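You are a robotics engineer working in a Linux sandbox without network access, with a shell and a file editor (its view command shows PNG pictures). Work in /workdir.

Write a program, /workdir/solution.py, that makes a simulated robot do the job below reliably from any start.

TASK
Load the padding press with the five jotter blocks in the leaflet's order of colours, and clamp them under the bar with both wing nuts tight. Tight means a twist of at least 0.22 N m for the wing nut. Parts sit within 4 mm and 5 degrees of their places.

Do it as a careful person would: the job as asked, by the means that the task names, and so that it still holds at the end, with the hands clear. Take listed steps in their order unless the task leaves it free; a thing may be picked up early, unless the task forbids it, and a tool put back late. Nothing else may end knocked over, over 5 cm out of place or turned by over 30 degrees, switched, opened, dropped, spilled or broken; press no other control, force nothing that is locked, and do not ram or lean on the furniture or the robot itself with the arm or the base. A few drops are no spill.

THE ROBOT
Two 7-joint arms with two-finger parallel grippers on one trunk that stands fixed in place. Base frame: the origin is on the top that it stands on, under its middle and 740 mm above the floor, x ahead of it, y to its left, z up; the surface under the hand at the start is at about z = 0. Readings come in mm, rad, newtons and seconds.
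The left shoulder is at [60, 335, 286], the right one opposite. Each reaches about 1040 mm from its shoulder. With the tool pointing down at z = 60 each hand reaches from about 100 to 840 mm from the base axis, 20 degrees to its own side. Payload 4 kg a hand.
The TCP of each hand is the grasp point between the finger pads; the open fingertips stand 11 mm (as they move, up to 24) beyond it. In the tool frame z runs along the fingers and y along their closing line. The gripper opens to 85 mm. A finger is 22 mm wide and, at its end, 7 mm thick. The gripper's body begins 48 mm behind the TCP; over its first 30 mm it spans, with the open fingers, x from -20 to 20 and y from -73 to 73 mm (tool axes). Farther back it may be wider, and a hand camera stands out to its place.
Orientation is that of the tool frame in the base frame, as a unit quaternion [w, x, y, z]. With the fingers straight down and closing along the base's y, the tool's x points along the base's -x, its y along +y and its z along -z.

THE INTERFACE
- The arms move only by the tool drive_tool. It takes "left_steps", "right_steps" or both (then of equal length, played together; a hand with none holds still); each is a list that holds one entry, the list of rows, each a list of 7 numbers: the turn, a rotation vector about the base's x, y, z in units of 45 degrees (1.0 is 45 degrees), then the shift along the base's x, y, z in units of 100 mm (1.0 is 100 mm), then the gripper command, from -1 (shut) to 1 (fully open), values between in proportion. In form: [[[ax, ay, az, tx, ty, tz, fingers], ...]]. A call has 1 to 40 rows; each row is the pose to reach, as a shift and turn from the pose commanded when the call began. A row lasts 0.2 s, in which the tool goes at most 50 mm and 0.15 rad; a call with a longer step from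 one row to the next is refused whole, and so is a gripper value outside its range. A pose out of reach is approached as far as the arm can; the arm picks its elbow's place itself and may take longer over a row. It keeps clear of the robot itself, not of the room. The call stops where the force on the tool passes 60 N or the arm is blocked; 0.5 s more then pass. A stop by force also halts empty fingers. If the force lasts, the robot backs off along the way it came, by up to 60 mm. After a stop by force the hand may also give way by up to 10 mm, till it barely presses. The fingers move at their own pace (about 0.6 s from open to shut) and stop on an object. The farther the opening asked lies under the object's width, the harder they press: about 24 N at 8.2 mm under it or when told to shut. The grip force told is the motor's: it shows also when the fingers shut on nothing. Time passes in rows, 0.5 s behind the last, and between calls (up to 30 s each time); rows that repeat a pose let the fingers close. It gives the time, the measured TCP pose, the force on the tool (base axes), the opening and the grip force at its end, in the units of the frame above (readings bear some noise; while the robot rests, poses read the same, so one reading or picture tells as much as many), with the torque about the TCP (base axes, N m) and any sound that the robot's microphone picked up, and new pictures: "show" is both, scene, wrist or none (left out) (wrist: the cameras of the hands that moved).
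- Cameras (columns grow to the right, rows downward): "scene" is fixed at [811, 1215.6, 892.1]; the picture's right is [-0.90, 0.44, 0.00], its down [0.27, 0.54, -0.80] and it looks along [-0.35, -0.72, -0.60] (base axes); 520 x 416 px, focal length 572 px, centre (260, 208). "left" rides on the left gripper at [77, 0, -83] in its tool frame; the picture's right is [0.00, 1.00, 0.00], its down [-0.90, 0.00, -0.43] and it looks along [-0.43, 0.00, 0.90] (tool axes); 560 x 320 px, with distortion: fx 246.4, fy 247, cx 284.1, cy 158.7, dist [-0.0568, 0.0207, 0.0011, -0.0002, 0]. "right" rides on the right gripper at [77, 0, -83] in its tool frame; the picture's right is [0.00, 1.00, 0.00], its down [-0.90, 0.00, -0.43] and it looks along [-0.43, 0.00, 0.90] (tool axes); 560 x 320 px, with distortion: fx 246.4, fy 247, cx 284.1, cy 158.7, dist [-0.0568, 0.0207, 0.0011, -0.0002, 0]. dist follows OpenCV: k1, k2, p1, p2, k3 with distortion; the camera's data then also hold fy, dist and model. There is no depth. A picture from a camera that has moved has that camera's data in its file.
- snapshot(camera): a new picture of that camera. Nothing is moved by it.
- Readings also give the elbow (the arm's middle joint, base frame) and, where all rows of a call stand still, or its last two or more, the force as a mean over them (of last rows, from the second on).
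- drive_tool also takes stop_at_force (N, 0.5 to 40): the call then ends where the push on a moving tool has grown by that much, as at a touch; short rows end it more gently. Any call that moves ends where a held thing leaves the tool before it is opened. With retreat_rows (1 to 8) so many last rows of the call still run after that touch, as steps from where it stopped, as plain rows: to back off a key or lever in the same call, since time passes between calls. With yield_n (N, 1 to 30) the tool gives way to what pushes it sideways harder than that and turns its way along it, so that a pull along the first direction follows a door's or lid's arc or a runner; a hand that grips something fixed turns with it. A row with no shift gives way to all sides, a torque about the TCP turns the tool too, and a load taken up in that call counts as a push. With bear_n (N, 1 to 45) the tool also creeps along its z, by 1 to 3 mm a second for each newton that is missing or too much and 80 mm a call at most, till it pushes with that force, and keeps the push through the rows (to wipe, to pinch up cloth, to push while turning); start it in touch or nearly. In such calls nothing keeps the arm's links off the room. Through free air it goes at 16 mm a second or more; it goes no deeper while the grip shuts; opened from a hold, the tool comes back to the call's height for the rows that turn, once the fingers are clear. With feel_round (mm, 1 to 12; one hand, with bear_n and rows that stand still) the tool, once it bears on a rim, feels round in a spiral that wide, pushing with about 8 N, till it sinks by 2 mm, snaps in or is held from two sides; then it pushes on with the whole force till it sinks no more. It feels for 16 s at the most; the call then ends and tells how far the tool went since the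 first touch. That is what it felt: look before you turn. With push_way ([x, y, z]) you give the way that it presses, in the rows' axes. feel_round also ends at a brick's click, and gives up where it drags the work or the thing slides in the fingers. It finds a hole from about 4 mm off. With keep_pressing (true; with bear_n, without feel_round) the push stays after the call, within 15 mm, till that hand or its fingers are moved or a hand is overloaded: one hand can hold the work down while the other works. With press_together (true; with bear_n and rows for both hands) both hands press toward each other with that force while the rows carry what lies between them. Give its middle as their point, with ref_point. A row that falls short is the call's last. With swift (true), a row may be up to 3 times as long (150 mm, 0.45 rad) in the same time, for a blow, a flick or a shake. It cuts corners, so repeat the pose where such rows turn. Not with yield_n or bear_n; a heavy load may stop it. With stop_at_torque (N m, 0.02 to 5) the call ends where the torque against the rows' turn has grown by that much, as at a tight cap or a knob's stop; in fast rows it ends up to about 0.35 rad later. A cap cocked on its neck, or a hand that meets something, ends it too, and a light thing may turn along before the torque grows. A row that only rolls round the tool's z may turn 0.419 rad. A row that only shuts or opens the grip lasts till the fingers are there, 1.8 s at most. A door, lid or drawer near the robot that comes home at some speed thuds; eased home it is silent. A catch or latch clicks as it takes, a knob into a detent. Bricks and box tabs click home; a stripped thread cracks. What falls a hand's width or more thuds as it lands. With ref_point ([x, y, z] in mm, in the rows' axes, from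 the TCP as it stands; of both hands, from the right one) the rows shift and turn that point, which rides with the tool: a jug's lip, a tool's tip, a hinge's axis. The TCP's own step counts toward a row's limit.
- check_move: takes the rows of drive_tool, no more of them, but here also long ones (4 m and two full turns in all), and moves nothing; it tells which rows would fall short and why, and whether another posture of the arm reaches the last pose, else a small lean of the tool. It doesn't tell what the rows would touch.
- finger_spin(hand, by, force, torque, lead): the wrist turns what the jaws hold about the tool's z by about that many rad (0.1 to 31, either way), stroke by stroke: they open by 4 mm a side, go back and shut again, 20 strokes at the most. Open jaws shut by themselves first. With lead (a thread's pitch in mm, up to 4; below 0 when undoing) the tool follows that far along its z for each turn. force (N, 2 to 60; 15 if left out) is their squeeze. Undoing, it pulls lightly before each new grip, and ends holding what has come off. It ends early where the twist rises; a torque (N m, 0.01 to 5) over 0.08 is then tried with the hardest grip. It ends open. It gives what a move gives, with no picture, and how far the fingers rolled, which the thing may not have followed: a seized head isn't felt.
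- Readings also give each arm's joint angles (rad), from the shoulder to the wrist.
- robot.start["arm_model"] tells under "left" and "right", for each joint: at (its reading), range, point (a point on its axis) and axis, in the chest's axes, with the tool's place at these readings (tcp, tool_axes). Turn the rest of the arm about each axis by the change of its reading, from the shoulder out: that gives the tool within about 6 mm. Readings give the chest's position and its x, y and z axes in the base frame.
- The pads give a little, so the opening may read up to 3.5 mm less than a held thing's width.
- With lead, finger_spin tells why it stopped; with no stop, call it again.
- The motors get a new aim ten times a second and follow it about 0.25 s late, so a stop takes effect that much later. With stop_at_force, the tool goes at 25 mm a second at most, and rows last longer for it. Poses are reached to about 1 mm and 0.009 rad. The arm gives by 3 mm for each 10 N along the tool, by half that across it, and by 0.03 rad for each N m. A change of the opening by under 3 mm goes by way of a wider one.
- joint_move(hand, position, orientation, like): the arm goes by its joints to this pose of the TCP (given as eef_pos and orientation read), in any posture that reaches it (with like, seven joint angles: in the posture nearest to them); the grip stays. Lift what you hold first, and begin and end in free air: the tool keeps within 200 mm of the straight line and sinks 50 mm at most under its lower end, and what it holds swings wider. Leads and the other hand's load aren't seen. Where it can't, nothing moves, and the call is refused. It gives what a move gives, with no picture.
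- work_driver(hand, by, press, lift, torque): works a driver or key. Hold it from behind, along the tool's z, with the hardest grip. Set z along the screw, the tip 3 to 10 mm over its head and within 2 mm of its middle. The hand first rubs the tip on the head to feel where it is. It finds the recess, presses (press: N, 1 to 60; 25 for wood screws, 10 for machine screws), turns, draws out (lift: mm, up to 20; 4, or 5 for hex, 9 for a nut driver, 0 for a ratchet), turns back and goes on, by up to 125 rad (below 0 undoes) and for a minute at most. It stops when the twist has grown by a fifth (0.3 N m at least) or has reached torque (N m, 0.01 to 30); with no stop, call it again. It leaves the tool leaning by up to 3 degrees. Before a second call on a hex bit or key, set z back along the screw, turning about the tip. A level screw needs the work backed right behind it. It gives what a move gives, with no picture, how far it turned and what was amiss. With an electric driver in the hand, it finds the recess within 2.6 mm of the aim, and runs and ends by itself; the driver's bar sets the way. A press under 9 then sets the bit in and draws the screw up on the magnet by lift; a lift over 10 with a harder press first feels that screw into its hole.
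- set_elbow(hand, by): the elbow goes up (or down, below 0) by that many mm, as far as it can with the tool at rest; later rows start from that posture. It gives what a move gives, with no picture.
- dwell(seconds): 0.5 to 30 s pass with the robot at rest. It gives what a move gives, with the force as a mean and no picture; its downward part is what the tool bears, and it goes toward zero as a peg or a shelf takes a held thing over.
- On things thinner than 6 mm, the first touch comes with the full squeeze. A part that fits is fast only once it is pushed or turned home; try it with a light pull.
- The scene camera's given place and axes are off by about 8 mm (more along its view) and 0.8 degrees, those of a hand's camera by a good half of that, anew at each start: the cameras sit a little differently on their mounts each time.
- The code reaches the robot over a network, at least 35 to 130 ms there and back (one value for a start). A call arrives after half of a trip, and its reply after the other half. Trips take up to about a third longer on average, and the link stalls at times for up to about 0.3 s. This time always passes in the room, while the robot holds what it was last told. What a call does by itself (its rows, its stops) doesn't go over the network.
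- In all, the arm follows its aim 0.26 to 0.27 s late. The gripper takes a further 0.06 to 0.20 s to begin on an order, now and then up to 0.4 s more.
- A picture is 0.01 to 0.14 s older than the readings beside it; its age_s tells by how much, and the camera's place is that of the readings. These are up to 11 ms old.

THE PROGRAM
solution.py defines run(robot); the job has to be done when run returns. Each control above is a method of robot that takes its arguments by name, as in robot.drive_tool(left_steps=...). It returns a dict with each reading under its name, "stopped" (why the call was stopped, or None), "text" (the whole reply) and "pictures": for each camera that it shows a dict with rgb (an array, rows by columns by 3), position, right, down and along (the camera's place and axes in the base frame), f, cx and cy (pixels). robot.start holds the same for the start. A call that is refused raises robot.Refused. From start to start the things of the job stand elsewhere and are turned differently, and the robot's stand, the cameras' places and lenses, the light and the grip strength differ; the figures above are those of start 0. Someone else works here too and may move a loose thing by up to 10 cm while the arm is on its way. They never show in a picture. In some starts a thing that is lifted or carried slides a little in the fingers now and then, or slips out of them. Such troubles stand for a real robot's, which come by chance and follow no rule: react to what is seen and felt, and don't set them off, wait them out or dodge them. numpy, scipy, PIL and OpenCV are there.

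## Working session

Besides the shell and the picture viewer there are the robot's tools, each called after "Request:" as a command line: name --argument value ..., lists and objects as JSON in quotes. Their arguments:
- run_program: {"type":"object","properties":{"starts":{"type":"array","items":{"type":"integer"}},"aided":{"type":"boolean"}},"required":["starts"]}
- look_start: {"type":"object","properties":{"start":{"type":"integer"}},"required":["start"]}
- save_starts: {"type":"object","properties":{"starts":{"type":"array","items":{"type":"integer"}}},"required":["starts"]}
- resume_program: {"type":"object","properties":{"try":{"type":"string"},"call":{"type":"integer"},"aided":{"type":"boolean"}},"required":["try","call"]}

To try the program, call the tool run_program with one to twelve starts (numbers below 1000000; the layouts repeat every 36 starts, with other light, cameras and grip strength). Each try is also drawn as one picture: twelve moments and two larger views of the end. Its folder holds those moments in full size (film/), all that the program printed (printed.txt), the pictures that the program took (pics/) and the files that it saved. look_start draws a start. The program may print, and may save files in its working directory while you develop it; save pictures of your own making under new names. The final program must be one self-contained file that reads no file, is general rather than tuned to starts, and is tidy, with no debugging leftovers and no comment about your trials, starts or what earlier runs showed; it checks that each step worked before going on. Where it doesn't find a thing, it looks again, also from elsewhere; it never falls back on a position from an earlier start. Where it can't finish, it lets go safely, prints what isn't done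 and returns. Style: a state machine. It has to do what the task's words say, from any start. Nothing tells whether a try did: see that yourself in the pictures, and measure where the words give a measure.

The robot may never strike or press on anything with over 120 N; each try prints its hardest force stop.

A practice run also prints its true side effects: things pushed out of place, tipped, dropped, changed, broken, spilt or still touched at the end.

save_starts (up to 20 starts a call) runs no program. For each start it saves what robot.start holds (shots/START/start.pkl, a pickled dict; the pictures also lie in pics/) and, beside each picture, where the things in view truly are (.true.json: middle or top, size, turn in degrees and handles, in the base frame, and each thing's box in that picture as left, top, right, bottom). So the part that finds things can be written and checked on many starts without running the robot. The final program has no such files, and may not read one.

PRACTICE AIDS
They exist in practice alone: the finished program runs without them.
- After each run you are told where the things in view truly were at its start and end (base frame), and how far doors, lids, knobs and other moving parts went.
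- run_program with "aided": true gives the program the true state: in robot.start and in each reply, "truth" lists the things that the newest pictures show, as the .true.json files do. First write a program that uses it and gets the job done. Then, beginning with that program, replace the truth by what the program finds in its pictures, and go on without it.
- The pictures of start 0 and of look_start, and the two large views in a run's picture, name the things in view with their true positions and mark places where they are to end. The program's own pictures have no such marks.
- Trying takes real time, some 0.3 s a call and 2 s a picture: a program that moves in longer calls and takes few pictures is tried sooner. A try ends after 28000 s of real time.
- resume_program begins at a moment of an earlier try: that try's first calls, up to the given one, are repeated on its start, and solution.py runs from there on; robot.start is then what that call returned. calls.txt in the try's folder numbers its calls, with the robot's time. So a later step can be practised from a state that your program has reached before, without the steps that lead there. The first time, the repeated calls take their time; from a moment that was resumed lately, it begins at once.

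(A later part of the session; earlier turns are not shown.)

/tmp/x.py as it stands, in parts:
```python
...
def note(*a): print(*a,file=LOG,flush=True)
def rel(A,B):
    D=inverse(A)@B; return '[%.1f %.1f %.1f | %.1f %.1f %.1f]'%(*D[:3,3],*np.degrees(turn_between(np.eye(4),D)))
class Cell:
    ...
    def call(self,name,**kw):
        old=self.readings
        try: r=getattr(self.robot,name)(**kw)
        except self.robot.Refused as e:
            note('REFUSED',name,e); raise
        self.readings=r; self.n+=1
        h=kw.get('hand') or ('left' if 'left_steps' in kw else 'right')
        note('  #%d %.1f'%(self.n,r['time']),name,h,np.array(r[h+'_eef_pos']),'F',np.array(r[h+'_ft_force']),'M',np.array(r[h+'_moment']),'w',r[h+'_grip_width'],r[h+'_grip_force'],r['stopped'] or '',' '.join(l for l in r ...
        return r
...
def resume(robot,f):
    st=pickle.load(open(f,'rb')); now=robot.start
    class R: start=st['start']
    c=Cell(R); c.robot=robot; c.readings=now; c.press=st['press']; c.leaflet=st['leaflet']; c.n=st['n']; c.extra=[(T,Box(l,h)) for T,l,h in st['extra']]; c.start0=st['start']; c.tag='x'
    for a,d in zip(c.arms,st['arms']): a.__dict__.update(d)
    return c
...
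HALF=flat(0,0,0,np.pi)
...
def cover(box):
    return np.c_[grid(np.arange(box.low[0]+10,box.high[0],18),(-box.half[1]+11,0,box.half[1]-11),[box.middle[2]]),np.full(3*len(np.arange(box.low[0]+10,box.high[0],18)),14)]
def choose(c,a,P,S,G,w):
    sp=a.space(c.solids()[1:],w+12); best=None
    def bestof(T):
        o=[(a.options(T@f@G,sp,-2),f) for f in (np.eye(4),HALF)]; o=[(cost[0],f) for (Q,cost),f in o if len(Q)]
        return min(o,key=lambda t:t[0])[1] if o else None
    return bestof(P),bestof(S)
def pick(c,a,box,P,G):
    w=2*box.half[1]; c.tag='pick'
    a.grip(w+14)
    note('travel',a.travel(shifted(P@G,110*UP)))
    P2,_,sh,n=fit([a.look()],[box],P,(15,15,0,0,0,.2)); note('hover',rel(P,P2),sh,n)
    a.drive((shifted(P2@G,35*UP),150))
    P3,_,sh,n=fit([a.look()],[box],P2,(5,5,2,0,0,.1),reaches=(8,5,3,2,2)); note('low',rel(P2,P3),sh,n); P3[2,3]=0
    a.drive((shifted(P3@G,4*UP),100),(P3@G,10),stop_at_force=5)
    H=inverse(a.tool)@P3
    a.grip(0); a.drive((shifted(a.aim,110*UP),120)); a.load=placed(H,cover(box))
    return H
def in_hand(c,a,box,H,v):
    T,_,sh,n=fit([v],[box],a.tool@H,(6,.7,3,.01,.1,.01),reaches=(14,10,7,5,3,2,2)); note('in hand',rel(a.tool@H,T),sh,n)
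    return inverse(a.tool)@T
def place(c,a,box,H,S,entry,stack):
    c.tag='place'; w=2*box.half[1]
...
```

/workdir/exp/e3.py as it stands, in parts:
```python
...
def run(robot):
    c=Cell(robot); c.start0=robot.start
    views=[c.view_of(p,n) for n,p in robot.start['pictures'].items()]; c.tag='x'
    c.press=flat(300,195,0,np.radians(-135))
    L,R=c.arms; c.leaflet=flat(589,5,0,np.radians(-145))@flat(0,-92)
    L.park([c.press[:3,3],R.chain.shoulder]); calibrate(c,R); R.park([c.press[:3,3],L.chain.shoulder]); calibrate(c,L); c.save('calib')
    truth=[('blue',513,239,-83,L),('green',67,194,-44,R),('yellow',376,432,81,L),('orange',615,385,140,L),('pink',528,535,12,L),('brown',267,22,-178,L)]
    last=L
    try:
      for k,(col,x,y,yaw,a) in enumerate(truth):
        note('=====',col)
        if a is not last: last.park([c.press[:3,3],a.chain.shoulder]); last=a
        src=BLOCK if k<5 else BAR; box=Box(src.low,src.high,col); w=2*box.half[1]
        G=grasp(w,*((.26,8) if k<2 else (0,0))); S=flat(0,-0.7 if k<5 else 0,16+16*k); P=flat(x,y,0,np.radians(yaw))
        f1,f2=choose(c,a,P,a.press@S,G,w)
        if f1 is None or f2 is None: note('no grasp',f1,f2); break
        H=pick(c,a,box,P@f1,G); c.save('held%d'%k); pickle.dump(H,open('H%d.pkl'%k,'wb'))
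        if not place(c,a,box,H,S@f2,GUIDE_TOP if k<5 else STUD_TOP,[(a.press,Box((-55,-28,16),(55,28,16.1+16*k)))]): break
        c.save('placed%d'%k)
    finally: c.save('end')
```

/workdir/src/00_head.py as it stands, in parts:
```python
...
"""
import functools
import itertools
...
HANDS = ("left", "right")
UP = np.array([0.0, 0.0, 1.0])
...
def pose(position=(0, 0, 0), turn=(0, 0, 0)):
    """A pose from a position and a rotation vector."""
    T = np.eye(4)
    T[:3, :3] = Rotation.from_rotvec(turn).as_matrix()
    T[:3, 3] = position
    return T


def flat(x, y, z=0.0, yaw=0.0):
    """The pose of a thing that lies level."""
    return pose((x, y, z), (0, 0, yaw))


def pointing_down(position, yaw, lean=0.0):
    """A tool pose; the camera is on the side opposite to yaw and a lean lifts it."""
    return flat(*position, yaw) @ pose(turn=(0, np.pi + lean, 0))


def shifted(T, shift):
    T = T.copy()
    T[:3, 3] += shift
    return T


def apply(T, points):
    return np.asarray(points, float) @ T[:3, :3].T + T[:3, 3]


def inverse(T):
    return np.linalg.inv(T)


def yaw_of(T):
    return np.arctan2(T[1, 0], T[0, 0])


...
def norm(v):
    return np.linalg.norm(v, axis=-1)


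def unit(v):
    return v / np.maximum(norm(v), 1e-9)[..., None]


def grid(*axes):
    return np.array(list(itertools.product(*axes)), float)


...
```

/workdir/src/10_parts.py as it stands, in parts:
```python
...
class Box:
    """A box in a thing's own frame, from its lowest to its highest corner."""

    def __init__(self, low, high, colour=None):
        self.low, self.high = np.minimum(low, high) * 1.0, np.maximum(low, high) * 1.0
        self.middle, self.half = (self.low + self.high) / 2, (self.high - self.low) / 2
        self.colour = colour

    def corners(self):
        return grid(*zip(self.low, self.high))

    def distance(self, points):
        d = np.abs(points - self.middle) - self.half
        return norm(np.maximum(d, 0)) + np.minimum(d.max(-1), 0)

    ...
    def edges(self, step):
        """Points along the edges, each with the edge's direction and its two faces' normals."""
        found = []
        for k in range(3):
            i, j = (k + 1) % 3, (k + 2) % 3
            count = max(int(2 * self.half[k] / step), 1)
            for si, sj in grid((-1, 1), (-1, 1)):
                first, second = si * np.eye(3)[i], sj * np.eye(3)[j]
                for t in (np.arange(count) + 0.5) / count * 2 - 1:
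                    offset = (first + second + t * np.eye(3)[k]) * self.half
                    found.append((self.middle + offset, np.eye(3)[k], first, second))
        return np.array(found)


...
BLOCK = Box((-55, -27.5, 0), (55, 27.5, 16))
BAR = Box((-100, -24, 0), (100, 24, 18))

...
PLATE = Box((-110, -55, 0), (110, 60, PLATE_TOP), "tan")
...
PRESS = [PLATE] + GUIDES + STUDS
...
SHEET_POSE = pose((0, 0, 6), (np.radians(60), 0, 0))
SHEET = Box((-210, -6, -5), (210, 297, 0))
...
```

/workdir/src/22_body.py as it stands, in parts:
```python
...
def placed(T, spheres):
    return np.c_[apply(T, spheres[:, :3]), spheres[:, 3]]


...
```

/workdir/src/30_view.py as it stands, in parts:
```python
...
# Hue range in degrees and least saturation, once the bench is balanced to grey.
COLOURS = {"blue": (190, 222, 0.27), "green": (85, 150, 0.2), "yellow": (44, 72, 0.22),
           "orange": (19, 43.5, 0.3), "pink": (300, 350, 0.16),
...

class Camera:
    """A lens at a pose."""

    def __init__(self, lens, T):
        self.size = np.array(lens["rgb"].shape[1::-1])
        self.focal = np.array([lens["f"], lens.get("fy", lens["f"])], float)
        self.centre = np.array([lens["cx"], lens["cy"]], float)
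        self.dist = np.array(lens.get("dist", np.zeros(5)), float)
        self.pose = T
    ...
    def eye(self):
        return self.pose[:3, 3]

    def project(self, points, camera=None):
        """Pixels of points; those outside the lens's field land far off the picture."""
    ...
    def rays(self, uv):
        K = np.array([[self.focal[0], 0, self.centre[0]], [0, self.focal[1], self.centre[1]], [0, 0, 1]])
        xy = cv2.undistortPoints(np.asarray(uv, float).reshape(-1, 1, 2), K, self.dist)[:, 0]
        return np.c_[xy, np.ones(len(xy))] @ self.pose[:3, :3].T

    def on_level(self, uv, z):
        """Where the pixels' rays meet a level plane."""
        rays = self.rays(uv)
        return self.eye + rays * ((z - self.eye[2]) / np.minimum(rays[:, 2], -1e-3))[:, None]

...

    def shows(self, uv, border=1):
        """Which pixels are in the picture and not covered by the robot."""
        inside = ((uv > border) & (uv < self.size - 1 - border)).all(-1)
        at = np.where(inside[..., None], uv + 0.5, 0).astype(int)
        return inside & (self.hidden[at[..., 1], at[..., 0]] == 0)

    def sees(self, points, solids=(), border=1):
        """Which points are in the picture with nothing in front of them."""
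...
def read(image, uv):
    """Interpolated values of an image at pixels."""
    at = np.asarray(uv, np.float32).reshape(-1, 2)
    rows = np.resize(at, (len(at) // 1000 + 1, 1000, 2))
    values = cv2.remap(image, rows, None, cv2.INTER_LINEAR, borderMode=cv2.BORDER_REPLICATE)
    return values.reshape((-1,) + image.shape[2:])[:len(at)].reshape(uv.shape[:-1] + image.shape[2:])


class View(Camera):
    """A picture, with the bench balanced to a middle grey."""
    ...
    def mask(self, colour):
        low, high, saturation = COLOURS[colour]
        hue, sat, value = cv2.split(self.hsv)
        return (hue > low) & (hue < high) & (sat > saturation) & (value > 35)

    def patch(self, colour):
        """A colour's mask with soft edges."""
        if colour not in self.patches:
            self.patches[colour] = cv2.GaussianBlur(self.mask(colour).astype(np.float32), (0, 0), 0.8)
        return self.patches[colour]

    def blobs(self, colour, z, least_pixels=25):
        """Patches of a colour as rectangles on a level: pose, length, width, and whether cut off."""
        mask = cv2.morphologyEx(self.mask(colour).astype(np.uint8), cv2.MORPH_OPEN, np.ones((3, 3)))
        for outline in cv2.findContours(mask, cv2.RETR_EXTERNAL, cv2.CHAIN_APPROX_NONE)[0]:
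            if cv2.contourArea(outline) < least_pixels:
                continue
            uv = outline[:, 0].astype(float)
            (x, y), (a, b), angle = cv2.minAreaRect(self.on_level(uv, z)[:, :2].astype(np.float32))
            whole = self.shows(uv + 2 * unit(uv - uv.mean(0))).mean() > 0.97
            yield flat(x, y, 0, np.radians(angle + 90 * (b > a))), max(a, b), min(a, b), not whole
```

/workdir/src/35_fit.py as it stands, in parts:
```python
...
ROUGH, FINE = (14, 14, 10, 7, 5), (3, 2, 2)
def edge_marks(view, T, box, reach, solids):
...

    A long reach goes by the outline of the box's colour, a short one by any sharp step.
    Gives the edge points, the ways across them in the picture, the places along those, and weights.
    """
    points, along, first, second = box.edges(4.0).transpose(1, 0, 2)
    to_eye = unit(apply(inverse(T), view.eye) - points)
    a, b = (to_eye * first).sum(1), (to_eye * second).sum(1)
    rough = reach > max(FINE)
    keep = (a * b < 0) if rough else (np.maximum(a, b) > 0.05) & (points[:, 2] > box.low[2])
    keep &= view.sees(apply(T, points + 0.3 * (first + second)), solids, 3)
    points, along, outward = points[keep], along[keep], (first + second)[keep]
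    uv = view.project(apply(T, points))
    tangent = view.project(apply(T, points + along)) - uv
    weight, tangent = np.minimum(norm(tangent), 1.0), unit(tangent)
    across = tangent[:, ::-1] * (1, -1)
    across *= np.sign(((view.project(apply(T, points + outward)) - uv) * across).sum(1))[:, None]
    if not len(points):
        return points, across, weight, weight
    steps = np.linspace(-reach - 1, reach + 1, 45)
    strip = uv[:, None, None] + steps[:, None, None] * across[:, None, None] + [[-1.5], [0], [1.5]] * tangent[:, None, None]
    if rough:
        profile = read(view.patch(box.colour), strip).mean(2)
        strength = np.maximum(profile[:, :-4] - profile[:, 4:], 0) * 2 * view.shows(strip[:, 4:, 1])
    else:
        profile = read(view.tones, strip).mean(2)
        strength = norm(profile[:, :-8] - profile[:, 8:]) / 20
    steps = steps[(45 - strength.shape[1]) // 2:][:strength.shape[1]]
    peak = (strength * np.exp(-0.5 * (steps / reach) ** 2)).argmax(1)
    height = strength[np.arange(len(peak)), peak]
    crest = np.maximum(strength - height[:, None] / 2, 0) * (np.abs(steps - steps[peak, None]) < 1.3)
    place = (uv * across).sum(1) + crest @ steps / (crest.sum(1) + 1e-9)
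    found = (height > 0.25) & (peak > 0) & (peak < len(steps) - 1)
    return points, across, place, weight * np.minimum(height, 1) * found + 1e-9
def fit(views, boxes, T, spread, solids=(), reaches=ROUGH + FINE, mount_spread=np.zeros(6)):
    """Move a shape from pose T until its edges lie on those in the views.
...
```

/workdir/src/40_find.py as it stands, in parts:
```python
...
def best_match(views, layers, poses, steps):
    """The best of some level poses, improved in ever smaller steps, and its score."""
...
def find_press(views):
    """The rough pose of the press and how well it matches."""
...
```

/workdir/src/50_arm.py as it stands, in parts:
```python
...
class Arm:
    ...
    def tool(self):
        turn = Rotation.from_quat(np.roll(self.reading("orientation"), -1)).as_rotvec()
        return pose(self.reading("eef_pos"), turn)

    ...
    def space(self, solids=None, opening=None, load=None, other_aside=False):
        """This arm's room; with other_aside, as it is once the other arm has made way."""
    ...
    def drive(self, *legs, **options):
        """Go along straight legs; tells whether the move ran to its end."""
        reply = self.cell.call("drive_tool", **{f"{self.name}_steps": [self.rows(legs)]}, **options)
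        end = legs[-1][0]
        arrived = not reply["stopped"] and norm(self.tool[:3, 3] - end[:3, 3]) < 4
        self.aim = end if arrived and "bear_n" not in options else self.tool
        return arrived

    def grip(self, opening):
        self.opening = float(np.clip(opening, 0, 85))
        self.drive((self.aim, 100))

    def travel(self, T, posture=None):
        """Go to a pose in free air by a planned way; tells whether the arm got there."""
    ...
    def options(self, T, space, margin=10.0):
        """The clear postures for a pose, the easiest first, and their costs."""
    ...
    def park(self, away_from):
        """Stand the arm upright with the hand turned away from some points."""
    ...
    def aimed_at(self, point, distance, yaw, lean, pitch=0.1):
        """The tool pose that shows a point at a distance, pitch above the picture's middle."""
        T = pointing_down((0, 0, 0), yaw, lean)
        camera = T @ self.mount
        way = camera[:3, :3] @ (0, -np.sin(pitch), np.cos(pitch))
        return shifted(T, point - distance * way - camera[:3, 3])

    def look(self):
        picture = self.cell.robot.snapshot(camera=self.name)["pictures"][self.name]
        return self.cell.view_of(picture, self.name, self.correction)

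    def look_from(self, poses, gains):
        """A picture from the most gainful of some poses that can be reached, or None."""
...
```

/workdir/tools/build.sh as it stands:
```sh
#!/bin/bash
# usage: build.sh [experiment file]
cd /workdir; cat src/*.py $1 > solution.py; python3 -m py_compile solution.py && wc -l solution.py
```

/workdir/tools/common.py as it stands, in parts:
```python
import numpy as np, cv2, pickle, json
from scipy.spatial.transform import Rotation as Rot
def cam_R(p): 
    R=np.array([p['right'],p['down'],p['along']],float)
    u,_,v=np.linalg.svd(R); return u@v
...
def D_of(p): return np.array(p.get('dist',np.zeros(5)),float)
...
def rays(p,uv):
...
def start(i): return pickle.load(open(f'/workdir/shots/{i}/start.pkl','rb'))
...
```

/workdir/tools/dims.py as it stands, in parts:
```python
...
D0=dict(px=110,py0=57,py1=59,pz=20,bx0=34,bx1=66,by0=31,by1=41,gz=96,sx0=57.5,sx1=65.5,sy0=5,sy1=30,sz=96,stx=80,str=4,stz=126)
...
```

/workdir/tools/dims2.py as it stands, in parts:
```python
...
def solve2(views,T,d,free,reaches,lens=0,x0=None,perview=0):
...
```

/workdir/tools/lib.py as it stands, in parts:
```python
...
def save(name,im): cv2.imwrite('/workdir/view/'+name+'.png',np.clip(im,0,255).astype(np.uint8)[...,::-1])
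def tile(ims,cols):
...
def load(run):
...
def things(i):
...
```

View /workdir/view/a.png

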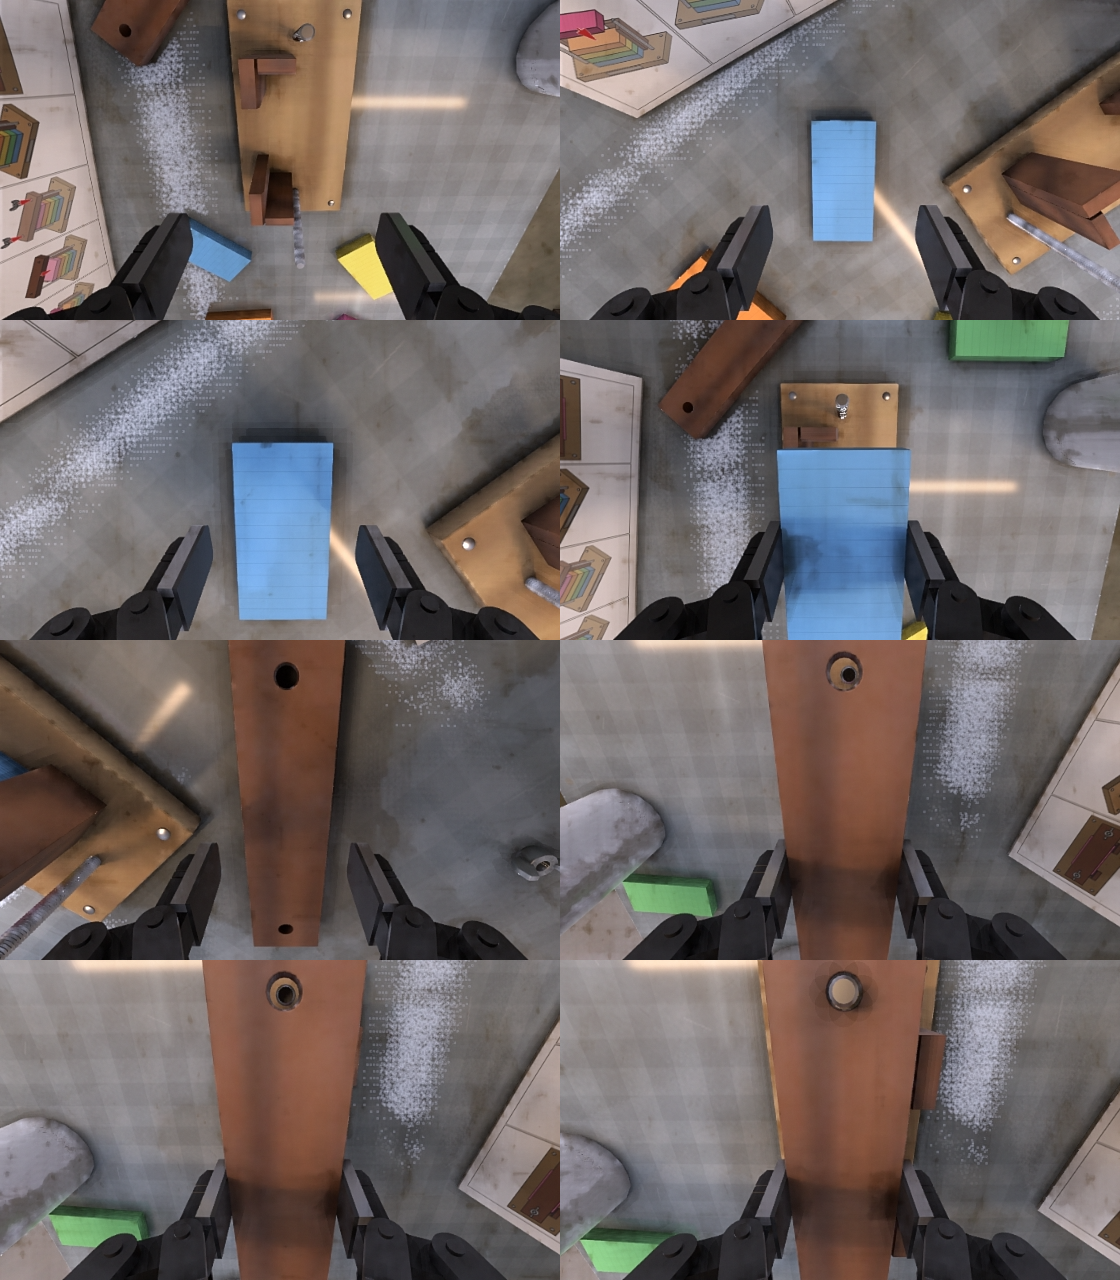

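```bash
cd /workdir; cat > tools/t.py <<'E'
from lib import *
import dims2
DD=[]
dims2.D0.update(pz=18,py1=60,by0=28.5,by1=40.4,sx0=56.5,stz=123)
for i in (0,3,4,11,25,35):
    V=load(f'008_start{i}')
    for h in HANDS:
        P=[v for v in V if v.tag=='press' and v.name==h]; T0,sc=find_press(P)
        T,C,share,n=fit(P,PRESS,T0,(20,20,0,0,0,.15),mount_spread=(4,4,7,.01,.01,.01))
        S=[v for v in V if v.tag=='survey' and v.name==h]
        for v in S: v.pose=v.told@C
        P+=[v for v in S if v.sees(apply(T,PLATE.corners()),(),3).mean()>.7]
        for v in P: v.told=v.pose; v.opp=v.tones
        (T2,d),x,r=dims2.solve2(P,T,dims2.D0,[k for k in dims2.D0 if k not in('gz','sz','stx')],(3,3,2,2,2)); DD.append(list(d.values()))
for k,m,s in zip(dims2.D0,np.median(DD,0),np.std(DD,0)): print(k,'%.2f±%.2f'%(m,s),end='  ')
V=load('010_start0'); v=V[42]
save('a',tile([cv2.resize(v.pic['rgb'][150:320,0:240],None,fx=4,fy=4,interpolation=cv2.INTER_CUBIC),cv2.resize(v.pic['rgb'][180:260,490:560],None,fx=6,fy=6,interpolation=cv2.INTER_CUBIC)],2))
E
python3 tools/t.py
```

```text
px 109.96±0.14  py0 54.92±0.19  py1 59.84±0.25  pz 16.18±0.42  bx0 34.03±0.17  bx1 65.80±0.12  by0 28.66±0.57  by1 40.28±0.13  gz 94.00±0.00  sx0 56.55±0.25  sx1 65.80±0.09  sy0 4.01±0.14  sy1 30.40±0.16  sz 94.00±0.00  stx 80.00±0.00  str 3.87±0.14  stz 122.43±0.55  
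```

View /workdir/view/a.png

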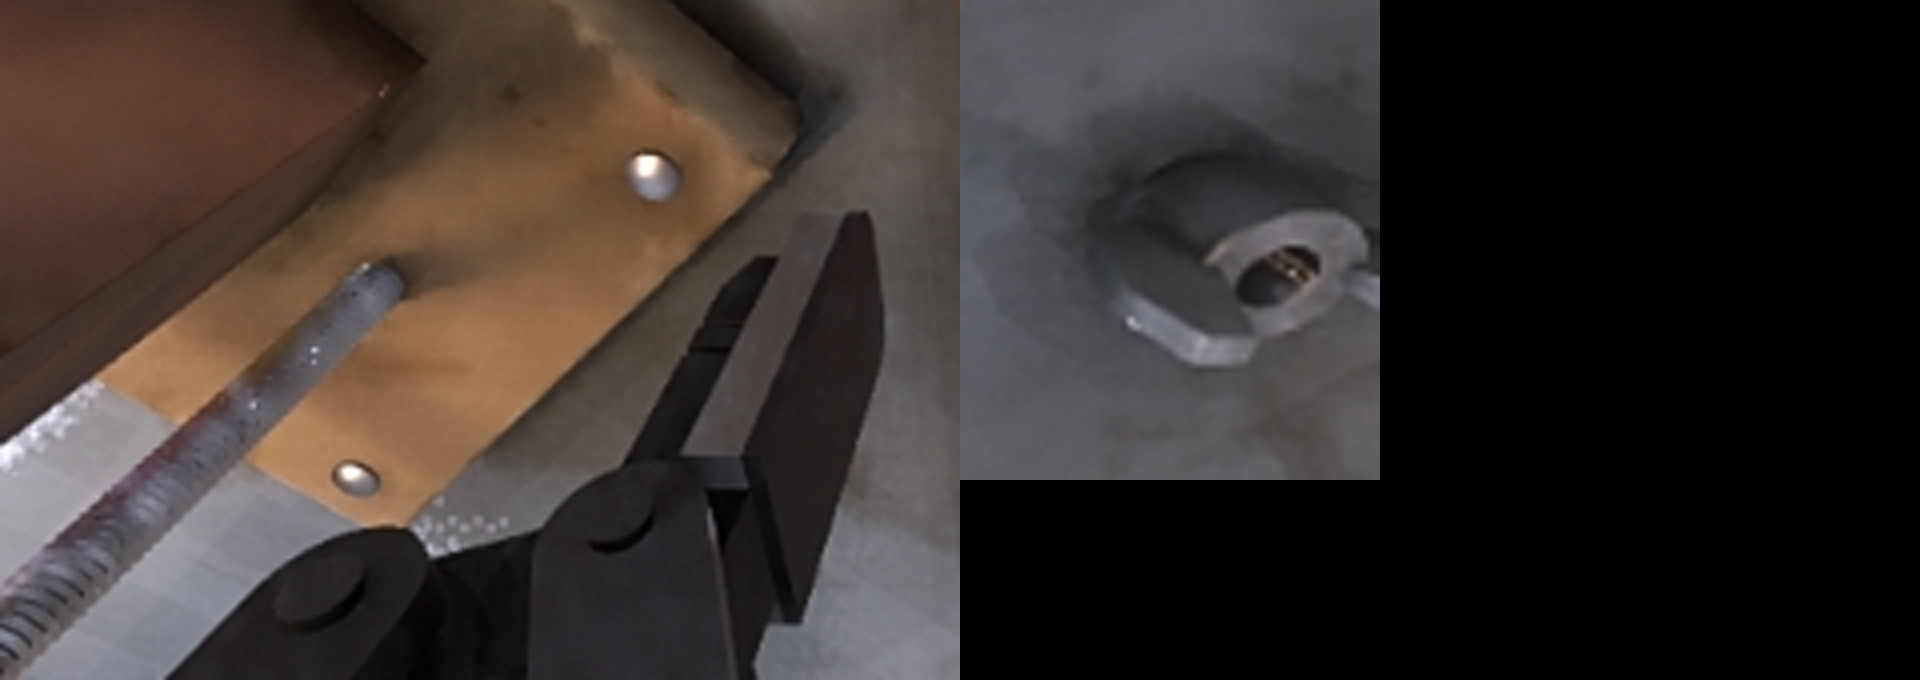

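```bash
cd /workdir; python3 - <<'E'
p='/workdir/src/10_parts.py'; s=open(p).read()
s=s.replace('''    def __init__(self, low, high, colour=None):''','''    def __init__(self, low, high, colour=None, holes=()):''')
s=s.replace('''        self.colour = colour
''','''        self.colour, self.holes = colour, holes
''')
s=s.replace('''        return np.array(found)
''','''        for (x, radius), angle in itertools.product(self.holes, np.radians(range(0, 360, 18))):
            out = np.array([np.cos(angle), np.sin(angle), 0])
            found.append(((x, 0, self.high[2]) + radius * out, np.cross(UP, out), UP, -out))
        return np.array(found)
''')
s=s.replace('BAR = Box((-100, -24, 0), (100, 24, 18))','BAR = Box((-100, -24, 0), (100, 24, 18), "brown", holes=[(-80, 6), (80, 6)])')
open(p,'w').write(s)
p='/workdir/src/35_fit.py'; s=open(p).read()
s=s.replace('''    keep = (a * b < 0) if rough else (np.maximum(a, b) > 0.05) & (points[:, 2] > box.low[2])
    keep &= view.sees(apply(T, points + 0.3 * (first + second)), solids, 3)''','''    if rough:
        keep = (a * b < 0) & (box.distance(points + second) > 0.5)
    else:
        keep = (np.maximum(a, b) > 0.05) & (points[:, 2] > box.low[2])
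    keep &= view.sees(apply(T, points + 0.3 * (first + second)), solids, 3)''')
open(p,'w').write(s)
p='/workdir/src/30_view.py'; s=open(p).read()
s=s.replace('''    def shows(self''','''    def without(self, solids):
        """This camera with the pixels that some solids cover left out."""
        other = copy.copy(self)
        other.hidden = self.hidden.copy()
        for T, box in solids:
            points = apply(T, np.vstack([box.corners(), box.edges(12.0)[:, 0]]))
            points = points[unit(points - self.eye) @ self.pose[:3, 2] > 0.4]
            if len(points) > 2:
                cv2.fillConvexPoly(other.hidden, cv2.convexHull(self.project(points).round().astype(np.int32)), 1)
        return other

    def shows(self''')
s=s.replace('''        mask = cv2.morphologyEx(self.mask(colour).astype(np.uint8), cv2.MORPH_OPEN, np.ones((3, 3)))''','''        mask = cv2.morphologyEx((self.mask(colour) > self.hidden).astype(np.uint8), cv2.MORPH_OPEN, np.ones((3, 3)))''')
open(p,'w').write(s)
p='/workdir/src/00_head.py'; s=open(p).read()
s=s.replace('import functools','import copy\nimport functools'); open(p,'w').write(s)
E
cat > src/42_slab.py <<'E'


# ---------------------------------------------------------------- finding the loose parts

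def find_slab(view, box, solids):
    """The pose of a block or the bar on the bench and how well it matches, or None and 0."""
    view, (a, b), top = view.without(solids), box.half[:2], box.high[2]
    inside = grid(np.linspace(-a + 7, a - 7, 7), (-b + 6, 0, b - 6), [top])
    around = np.r_[grid(np.linspace(-a, a, 6), (-b - 14, b + 14), [top / 2]), grid((-a - 14, a + 14), (-b + 8, 0, b - 8), [top / 2])]
    layers = [(points, lambda view: view.patch(box.colour), weight) for points, weight in ((inside, 1), (around, -1))]
    best = (None, 0.0)
    for seed, length, width, _ in view.blobs(box.colour, top, 40):
        if length < a or width < b * 0.7 or norm(seed[:2, 3]) > 1100:
            continue
        poses = grid(*[(-30, -15, 0, 15, 30)] * 2, np.radians(range(0, 180, 15))) + (*seed[:2, 3], 0)
        T, score = best_match([view], layers, poses, (12, 12, 0.2))
        if score > 0.45:
            T, _, share, count = fit([view], [box], T, (15, 15, 0, 0, 0, 0.2), solids, (7, 5) + FINE)
            whole = view.sees(apply(T, inside)).mean()
            if share > 0.5 and score * whole > best[1]:
                best = (T, score * whole)
    return best
E
cat > tools/t.py <<'E'
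from lib import *
NAMES=("blue","green","yellow","orange","pink")
for i in (0,3,4,11,25,35):
    V=load(f'008_start{i}'); TH=things(i); t0=time.time()
    P=[v for v in V if v.tag=='press']; T,sc=find_press(P[:4])
    lf=[t for t in TH if t['name']=='leaflet'][0]; Lf=flat(*lf['centre'][:2],0,np.radians(lf['yaw']))@flat(0,-92)
    for h in HANDS:
        T,C,_,_=fit([v for v in P if v.name==h],PRESS,T,(20,20,0,0,0,.15),mount_spread=(4,4,7,.01,.01,.01))
        for v in V:
            if v.name==h: v.pose=v.told@C
    solids=[(T,b) for b in PRESS]+[(Lf@SHEET_POSE,SHEET)]
    for box in [Box(BLOCK.low,BLOCK.high,c) for c in NAMES]+[BAR]:
        out=[]
        for k,v in enumerate(V):
            B,sc=find_slab(v,box,solids)
            if B is not None:
                d=min(norm(np.array(t['centre'][:2])-B[:2,3]) for t in TH if ('bar' in t['name'])==(box is BAR))
                out.append('%s%.2f:%.0f'%('S' if v.name=='scene' else '',sc,d)+('!%d'%k if d>12 else ''))
        print(i,box.colour,*out)
    print(time.time()-t0)
E
python3 tools/t.py
```

```text
0 blue S0.88:14!0 0.85:3 0.91:2 0.91:3 0.91:2 0.76:2 0.64:3 0.91:4 0.91:1 0.76:0 0.64:0 0.91:2 0.91:2
0 green S0.48:22!0 0.25:4 0.09:3 0.22:4 0.78:29!8 0.91:2 0.14:1 0.63:2 0.18:1 0.65:2 0.91:0
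0 yellow S0.88:12 0.77:4 0.91:1 0.11:36!5 0.54:15!6 0.87:4 0.91:2 0.45:0 0.66:1 0.55:2 0.91:1
0 orange S0.88:11 0.62:185!1 0.91:1 0.87:4 0.46:168!4 0.84:2 0.80:189!12 0.91:1 0.91:1
0 pink S0.91:10 0.59:4 0.91:1 0.09:5 0.07:28!6 0.64:2 0.91:1 0.41:1
0 brown S0.66:22!0 0.50:26!1 0.82:2 0.80:2 0.50:2 0.91:2 0.56:1 0.82:2 0.77:2 0.49:1
4.319020748138428
3 blue S0.91:19!0 0.91:3 0.91:4 0.82:3 0.91:3 0.91:3 0.91:2 0.86:1 0.81:1 0.91:1 0.91:3 0.91:1 0.13:2
3 green S0.68:23!0 0.91:0 0.14:48!2 0.91:1 0.90:1 0.91:1 0.91:1 0.33:3 0.91:4 0.06:43!10 0.91:2 0.91:2 0.91:2 0.91:1 0.86:4
3 yellow S0.34:19!0 0.29:43!7 0.91:2 0.36:6 0.17:28!13 0.27:3 0.91:1
3 orange S0.91:16!0 0.91:3 0.91:1 0.81:3 0.75:183!4 0.50:23!5 0.15:7 0.37:183!7 0.91:3 0.63:186!11 0.36:24!12 0.10:186!14 0.91:2 0.73:2
3 pink S0.91:16!0 0.91:2 0.91:1 0.77:2
3 brown 0.91:1 0.63:1 0.48:1 0.57:1 0.91:3 0.45:4 0.56:3 0.53:3 0.10:17!14 0.91:2
4.079482793807983Traceback (most recent call last):
  File "/workdir/tools/t.py", line 6, in <module>
    lf=[t for t in TH if t['name']=='leaflet'][0]; Lf=flat(*lf['centre'][:2],0,np.radians(lf['yaw']))@flat(0,-92)
       ~~~~~~~~~~~~~~~~~~~~~~~~~~~~~~~~~~~~~~~^^^
IndexError: list index out of range
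```

```bash
cd /workdir; cat > tools/t.py <<'E'
from lib import *
import collections
R=collections.defaultdict(list)
PR=json.load(open('tools/press_rough.json'))
def add(v,TH,i):
    for t in TH:
        if t['name'] not in('jotter block','pressing bar'): continue
        B=flat(*t['centre'][:2],0,np.radians(t['yaw'])); P=apply(B,grid((-25,0,25),(-8,0,8),[17]))
        if not v.sees(P,(),6).all(): continue
        h=read(v.hsv,v.project(P))
        if h[:,0].std()>6 or np.median(h[:,1])<0.12: continue
        h=np.median(h,0)
        k='bar' if 'bar' in t['name'] else 'blue' if 170<h[0]<250 else 'pink' if h[0]>280 else 'green' if h[0]>80 else 'yellow' if h[0]>45 else 'orange'
        R[k,v.name=='scene'].append(np.r_[h,i])
for i in range(36):
    for n,p in start(i)['pictures'].items(): add(View(p,n),things(i),i)
for i in (0,3,4,11,25,35):
    for v in load(f'008_start{i}')[3:]: add(v,things(i),i)
for k in sorted(R):
    a=np.array(R[k]); print(k,len(a),*[np.percentile(a[:,j],[0,3,50,97,100]).round(2 if j==1 else 0) for j in range(3)])
E
python3 tools/t.py
```

```text
('bar', False) 52 [17. 18. 19. 21. 21.] [0.43 0.44 0.52 0.57 0.59] [ 67.  80. 111. 131. 139.]
('bar', True) 24 [ 18.  18.  19. 233. 235.] [0.14 0.18 0.5  0.56 0.57] [ 80.  80. 101. 167. 256.]
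('blue', False) 92 [198. 205. 208. 210. 210.] [0.37 0.43 0.47 0.51 0.53] [139. 165. 210. 258. 261.]
('blue', True) 33 [206. 206. 208. 213. 243.] [0.16 0.27 0.48 0.54 0.57] [ 77.  84. 192. 243. 269.]
('green', False) 48 [107. 108. 117. 126. 129.] [0.31 0.32 0.37 0.41 0.42] [113. 121. 157. 210. 222.]
('green', True) 18 [104. 106. 115. 133. 140.] [0.29 0.31 0.35 0.43 0.45] [121. 131. 186. 217. 223.]
('orange', False) 60 [25. 26. 28. 40. 42.] [0.33 0.36 0.68 0.74 0.75] [156. 182. 231. 290. 307.]
('orange', True) 31 [22. 25. 28. 38. 41.] [0.28 0.42 0.68 0.73 0.75] [ 84. 105. 208. 258. 272.]
('pink', False) 40 [286. 295. 331. 337. 337.] [0.2  0.2  0.4  0.48 0.51] [180. 181. 230. 284. 286.]
('pink', True) 24 [312. 314. 331. 340. 343.] [0.29 0.34 0.42 0.49 0.49] [ 90. 172. 240. 290. 309.]
('yellow', False) 42 [48. 49. 54. 70. 72.] [0.23 0.26 0.53 0.67 0.7 ] [184. 187. 230. 287. 289.]
('yellow', True) 30 [46. 47. 52. 60. 62.] [0.26 0.29 0.6  0.67 0.69] [ 96. 133. 219. 273. 291.]
```

```bash
cd /workdir; python3 - <<'E'
p='/workdir/src/30_view.py'; s=open(p).read()
old=s[s.index('COLOURS = {'):s.index('class Camera')]
s=s.replace(old,'''COLOURS = {"blue": (190, 222, 0.27), "green": (88, 150, 0.2), "yellow": (44.5, 80, 0.2),
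           "orange": (23, 44.5, 0.27), "pink": (280, 350, 0.16),
           "tan": (24.5, 44.5, 0.27), "brown": (5, 24, 0.27)}


''')
open(p,'w').write(s)
p='/workdir/src/42_slab.py'; s=open(p).read()
old=s[s.index('    around = '):s.index('    best = (None')]
s=s.replace(old,'''    beside = grid(np.linspace(-a, a, 6), (-b - 14, b + 14), [top / 2])
    beyond = grid((-a - 14, a + 14), (-b + 8, 0, b - 8), [top / 2])
    layers = [(points, lambda view: view.patch(box.colour), weight)
              for points, weight in ((inside, 1), (beside, -0.8), (beyond, -0.8))]
''')
open(p,'w').write(s)
p='/workdir/exp/base.py'; s=open(p).read()
old=s[s.index('def pick('):s.index('def in_hand')]
s=s.replace(old,'''def pick(c,a,box,P,G):
    w=2*box.half[1]; c.tag='pick'
    a.grip(w+14)
    for k in range(3):
        note('travel',a.travel(shifted(P@G,110*UP)))
        P2,sc=find_slab(a.look(),box,c.solids()[1:]); note('hover',rel(P,P2),sc)
        if (inverse(P)@P2)[0,0]<0: P2=P2@HALF
        a.drive((shifted(P2@G,35*UP),150))
        P3,_,sh,n=fit([a.look()],[box],P2,(5,5,2,0,0,.1),reaches=(8,5,3,2,2)); note('low',rel(P2,P3),sh,n); P3[2,3]=0
        if sh>.75: break
    a.drive((shifted(P3@G,4*UP),100),(P3@G,10),stop_at_force=5)
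    H=inverse(a.tool)@P3
    a.grip(0); a.drive((shifted(a.aim,110*UP),120)); a.load=placed(H,cover(box))
    return H
''')
s=s.replace("""if not l.startswith(('left_','right_','time','chest','stopped'))""","""if not l.startswith(('left_','right_','time','chest','stopped')) and 'joints allow' not in l""").replace("r['stopped'] or ''","(r['stopped'] or '').split('; the commanded')[0]")
open(p,'w').write(s)
p='/workdir/exp/e3.py'; s=open(p).read()
s=s.replace('16+16*k)','18+16*k)').replace('box=Box(src.low,src.high,col)','box=Box(src.low,src.high,col,src.holes)').replace('16.1+16*k','18.1+16*k')
s=s.replace('''    finally: c.save('end')''','''      c.tag='nut'; L.grip(85)
      N=flat(241,-149,0,np.radians(-87)); L.park([c.press[:3,3],R.chain.shoulder]); R.grip(60)
      for yaw,lean,d in ((0,.44,130),(90,.44,130),(90,-.1,150),(0,-.1,150)):
        R.look_from([R.aimed_at(N[:3,3]+8*UP,d,yaw_of(N)+np.radians(yaw+f),lean,0) for f in (0,180)],[1,1])
      R.look_from([R.aimed_at(apply(R.press,(80,0,118)),130,yaw_of(R.press)+np.radians(f),-.1,0) for f in (0,180,90,270)],[1,1,1,1])
    finally: c.save('end')''')
open(p,'w').write(s)
E
cat exp/base.py exp/e3.py > /tmp/x.py; tools/build.sh /tmp/x.py
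```

```text
983 solution.py
```

Request:
run_program --starts '[0]'

```text
start 0: the program ran to its end; ended at 332 s after 149 calls; force stops 0; side effects: none; picture: runs/011_start0/film.png
truly, at the start (base frame, mm): jotter block middle [513.0, 239.0, 8.0], turned -83.0 degrees; jotter block middle [67.0, 194.0, 8.0], turned -44.0 degrees; jotter block middle [376.0, 432.0, 8.0], turned 81.0 degrees; jotter block middle [615.0, 385.0, 8.0], turned 140.0 degrees; jotter block middle [528.0, 535.0, 8.0], turned 12.0 degrees; pressing bar middle [267.0, 22.0, 9.0], turned -178.0 degrees; wing nut middle [241.0, -149.0, 11.0], turned -87.0 degrees; leaflet middle [589.0, 5.0, 133.0], turned -145.0 degrees
truly, at the end (base frame, mm): jotter block middle [300.0, 195.0, 26.0], turned -135.0 degrees; jotter block middle [300.0, 194.0, 42.0], turned -135.0 degrees; jotter block middle [301.0, 196.0, 58.0], turned 45.0 degrees; jotter block middle [300.0, 196.0, 74.0], turned 45.0 degrees; jotter block middle [301.0, 195.0, 90.0], turned 45.0 degrees; pressing bar middle [300.0, 195.0, 107.0], turned -135.0 degrees; wing nut middle [241.0, -149.0, 11.0], turned -87.0 degrees; wing nut middle [12.0, -134.0, 11.0], turned -121.0 degrees; leaflet middle [589.0, 5.0, 133.0], turned -145.0 degrees
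```

```bash
cd /workdir; grep  'RESULT\|after\|hover\|low \|====\|SAVED end\|stopped' runs/011_start0/log.txt | cut -c1-150;cat > tools/t.py <<'E'
from lib import *
V=load('011_start0'); W=[v for v in V if v.tag=='nut']; print(len(W))
save('a',tile([cv2.resize(v.pic['rgb'][99:219,224:344],None,fx=4,fy=4,interpolation=cv2.INTER_CUBIC) for v in W],3))
E
python3 tools/t.py
```

```text
===== blue
hover [0.1 -0.4 0.0 | 0.0 0.0 -0.4] 0.9090909090909091
low [0.6 0.1 -0.2 | 0.0 0.0 -0.1] 1.0 80
  #35 122.8 drive_tool left [295.  191.6  97. ] F [-0.9 -1.3  0. ] M [-0.03  0.03  0.03] w 54.8 23.6 stopped in row 10 (left hand): the force on the t
after [-0.2 -1.5 72.5 | 0.1 -0.2 179.7]
  #37 130.7 drive_tool left [295.1 190.1  42. ] F [-1.   0.3  1. ] M [ 0.04 -0.06 -0.02] w 54.8 23.8 stopped in row 19 (left hand): the force on the t
after [0.7 -0.5 17.5 | -0.1 0.1 -179.8]
RESULT [0.5 -0.6 17.7 | -0.0 -0.0 -179.7] 1.0 75
===== green
hover [0.9 1.2 0.0 | 0.0 0.0 179.4] 0.9090909090909091
low [0.5 0.4 -0.9 | 0.0 0.0 0.1] 1.0 80
  #60 180.8 drive_tool right [305.7 199.6  58.4] F [0.5 0.4 0.1] M [-0.02  0.04 -0.01] w 55.1 23.5 stopped in row 20 (right hand): the force on the to
after [0.2 -0.0 33.9 | -0.1 0.1 -0.1]
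RESULT [-0.5 -0.4 34.3 | 0.0 0.0 -0.0] 1.0 80
===== yellow
hover [-0.8 -0.4 0.0 | -0.0 -0.0 -179.7] 0.9090909090909091
low [0.3 0.1 -0.7 | 0.0 0.0 -0.0] 1.0 88
  #80 217.6 drive_tool left [301.1 196.1  71.3] F [ 0.  -0.2 -0.1] M [ 0.01 -0.05 -0.01] w 54.5 23.6 stopped in row 18 (left hand): the force on the t
after [-0.7 -0.9 49.2 | -0.0 0.1 0.1]
RESULT [-1.6 -0.9 49.8 | 0.0 0.0 0.2] 0.9487179487179487 74
===== orange
hover [-1.7 0.0 0.0 | -0.0 -0.0 -179.7] 0.5012531328320802
low [1.9 0.0 -0.5 | 0.0 0.0 0.0] 1.0 88
  #98 244.7 drive_tool left [301.7 196.7  88. ] F [-0.3  0.6  0. ] M [-0.01 -0.01  0.03] w 54.7 23.9 stopped in row 19 (left hand): the force on the t
after [-0.2 -0.7 65.6 | 0.1 0.1 0.1]
RESULT [-0.6 -1.0 65.6 | 0.0 0.0 0.1] 0.9493670886075949 75
===== pink
hover [0.1 -0.5 0.0 | 0.0 0.0 179.6] 0.9090909090909091
low [0.4 -0.1 -0.5 | 0.0 0.0 -0.0] 0.9886363636363636 87
  #116 273.5 drive_tool left [300.2 194.3 103.5] F [ 0.1 -0.7  0.2] M [-0.06  0.03  0.  ] w 55.3 23.4 stopped in row 18 (left hand): the force on the 
after [-0.5 -0.2 81.2 | -0.1 0.2 0.2]
RESULT [-0.8 -0.4 81.2 | 0.0 0.0 0.2] 0.9534883720930233 82
===== brown
hover [0.7 -0.6 0.0 | 0.0 0.0 179.6] 0.8147145113969758
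low [-0.7 0.3 -0.6 | 0.0 0.0 -0.1] 0.8445945945945946 125
  #135 300.9 drive_tool left [301.6 196.6 120.3] F [ 0.2 -0.3  0.4] M [-0.03 -0.02  0.02] w 48.1 24.3 stopped in row 18 (left hand): the force on the 
after [-0.9 -0.6 96.8 | 0.1 0.1 0.0]
RESULT [-0.4 -0.8 96.7 | 0.0 0.0 0.1] 0.823943661971831 117
SAVED end 149
3
```

View /workdir/view/a.png

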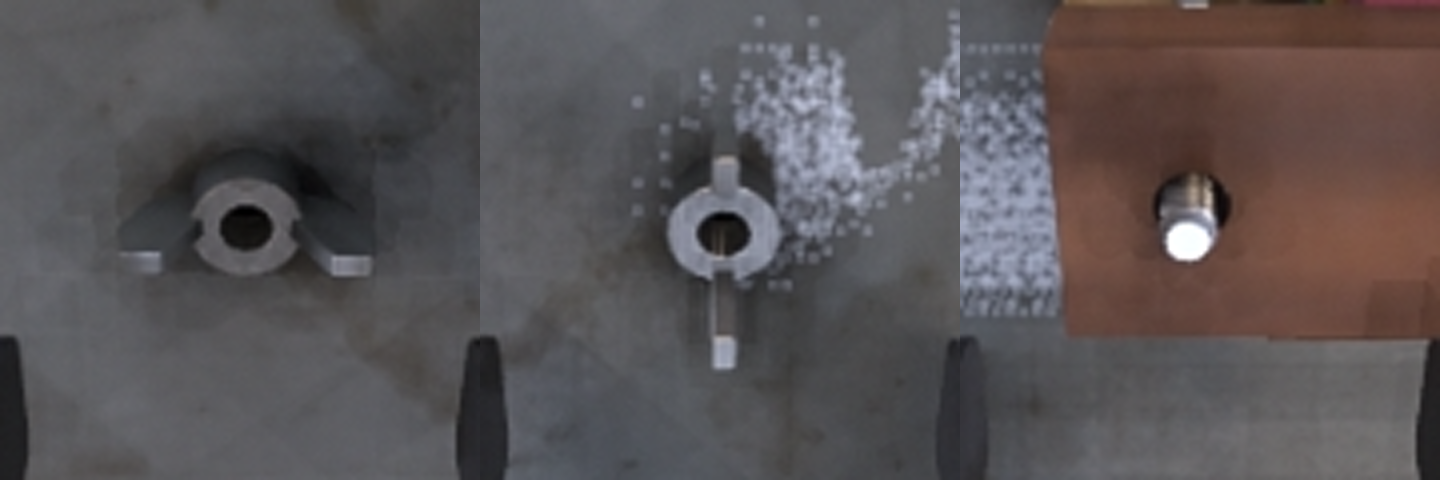

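```bash
cd /workdir; cat > tools/t.py <<'E'
from lib import *
V=load('011_start0'); W=[v for v in V if v.tag=='nut']
for v in W: v.pose=v.told@v.rd['correction']
def px(k,p): return (np.array(p,float)-(480*k,0)+.5)/4-.5+(224,99)
def tri(p,q):
    A=[];b=[]
    for v,u in ((W[0],px(0,p)),(W[1],px(1,q))):
        d=unit(v.rays(u)[0]); M=np.eye(3)-np.outer(d,d); A.append(M); b.append(M@v.eye)
    return np.linalg.lstsq(np.vstack(A),np.concatenate(b),rcond=None)[0]
c=tri((245,227),(724,232)); print(c)
for a in ((140,263),(350,265)):
    for b in ((724,352),(725,175)): print(a,b,tri(a,b)-c*(1,1,0))
N=flat(c[0],c[1],0,np.radians(-87))
for k,pts,z in ((0,[(193,227),(297,227),(220,227),(270,227)],c[2]),(1,[(669,233),(780,233),(698,233),(750,233)],c[2]),(0,[(120,263),(161,263),(331,265),(371,265),(140,253),(140,273)],22),(1,[(724,337),(724,368),(713,352),(735,352)],22),(0,[(197,175),(293,175)],0),(0,[(118,238),(377,238)],16)):
    print(k,z,apply(inverse(N),W[k].on_level(px(k,pts),z)).round(1).tolist())
v=W[2]; import pickle; P=pickle.load(open('runs/011_start0/end.pkl','rb'))['arms'][1]['press']
for z in (116,122,124,126,128): print(z,apply(inverse(P),v.on_level(px(2,[(1187,241),(1192,205),(1156,205),(1229,205)]),z)).round(1).tolist())
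E
python3 tools/t.py
```

```text
[ 243.33 -149.07   10.24]
(140, 263) (724, 352) [ 5.68  9.26 43.51]
(140, 263) (725, 175) [-0.75 15.87 20.91]
(350, 265) (724, 352) [  0.78 -15.79  21.16]
(350, 265) (725, 175) [-5.17 -8.6  -1.47]
0 10.244369004651249 [[-8.2, -0.2, 10.2], [8.4, -0.1, 10.2], [-3.9, -0.1, 10.2], [4.1, -0.1, 10.2]]
1 10.244369004651249 [[0.0, -8.8, 10.2], [0.1, 9.1, 10.2], [0.0, -4.1, 10.2], [0.1, 4.3, 10.2]]
0 22 [[-18.6, 0.6, 22.0], [-12.5, 0.6, 22.0], [12.9, 0.4, 22.0], [18.9, 0.4, 22.0], [-15.5, 2.4, 22.0], [-15.7, -1.2, 22.0]]
1 22 [[12.0, 0.0, 22.0], [18.3, 0.0, 22.0], [15.0, -1.7, 22.0], [15.0, 1.8, 22.0]]
0 0 [[-7.9, 3.8, 0.0], [8.1, 3.8, 0.0]]
0 16 [[-19.5, 1.3, 16.0], [20.5, 1.4, 16.0]]
116 [[79.9, 5.3, 116.0], [79.1, -0.7, 116.0], [84.3, -0.7, 116.0], [73.8, -0.7, 116.0]]
122 [[79.8, 1.6, 122.0], [79.1, -4.1, 122.0], [84.0, -4.2, 122.0], [74.0, -4.1, 122.0]]
124 [[79.8, 0.4, 124.0], [79.0, -5.3, 124.0], [83.9, -5.3, 124.0], [74.1, -5.3, 124.0]]
126 [[79.7, -0.9, 126.0], [79.0, -6.4, 126.0], [83.7, -6.4, 126.0], [74.2, -6.4, 126.0]]
128 [[79.7, -2.1, 128.0], [79.0, -7.6, 128.0], [83.6, -7.6, 128.0], [74.2, -7.6, 128.0]]
```

```bash
cd /workdir; cat > exp/e4.py <<'E'
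def roll(a,angle,dz=0,step=0.3,**kw):
    n=int(abs(angle)/step)+1
    rows=[[0,0,-angle*k/n*4/np.pi,0,0,dz*k/n/100,a.opening/42.5-1] for k in range(1,n+1)]
    q=a.joints
    r=a.cell.call('drive_tool',**{a.name+'_steps':[rows]},**kw)
    T=shifted(a.aim,dz*UP); T[:3,:3]=pose(turn=(0,0,-angle))[:3,:3]@T[:3,:3]
    a.aim=a.tool if r['stopped'] or 'bear_n' in kw else T
    note('roll',angle,'dq',a.joints-q,rel(a.press,a.tool@pose(turn=(0,np.pi,0))))
    return r
def run(robot):
    c=resume(robot,'/workdir/runs/011_start0/end.pkl'); L,a=c.arms; c.tag='nut'
    try:
        N=flat(243.3,-149.1,0,np.radians(-87)); G=pointing_down((0,0,25.7),0)
        f1,f2=choose(c,a,N,a.press@flat(80,0,126),G,18)
        a.grip(36); N=N@f1
        note(a.travel(shifted(N@G,90*UP))); a.look(); a.drive((shifted(N@G,28*UP),100)); a.look()
        a.drive((shifted(N@G,4*UP),100),(N@G,10),stop_at_force=5); a.grip(0); H=inverse(a.tool)@N; H[1,3]=0
        a.drive((shifted(a.aim,110*UP),100)); a.look()
        stud=apply(a.press,(80,0,0)); sp=a.space()
        best=[]
        for yaw in np.radians(range(0,360,15)):
            T=flat(*stud[:2],150,yaw)@inverse(H); Q,cost=a.options(T,sp)
            if len(Q): best.append((abs(Q[0,6]*a.chain.signs[6]-2.6)+cost[0],yaw,Q[0]))
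        _,yaw,q=min(best,key=lambda t:t[0]); note('signs',a.chain.signs,q)
        at=lambda z: flat(*stud[:2],z,yaw)@inverse(H)
        note(a.travel(at(150),q)); a.look(); a.drive((at(131),50)); a.look(); c.save('above')
        a.drive((at(118),3),stop_at_force=3); note('touch',rel(a.press,a.tool@H)); a.look(); c.call('dwell',seconds=1)
        c.save('touch')
        roll(a,np.pi,0,bear_n=5); c.call('dwell',seconds=1); a.look()
        roll(a,2.0,0,bear_n=5); c.call('dwell',seconds=1); a.look(); c.save('turned')
        a.drive((shifted(a.aim,4*UP),3),stop_at_force=9); c.call('dwell',seconds=1); a.look()
    finally: c.save('end')
E
cat exp/base.py exp/e4.py > /tmp/x.py; tools/build.sh /tmp/x.py; tail -2 runs/011_start0/calls.txt
```

```text
968 solution.py
148 332.1 s joint_move
149 332.2 s snapshot
```

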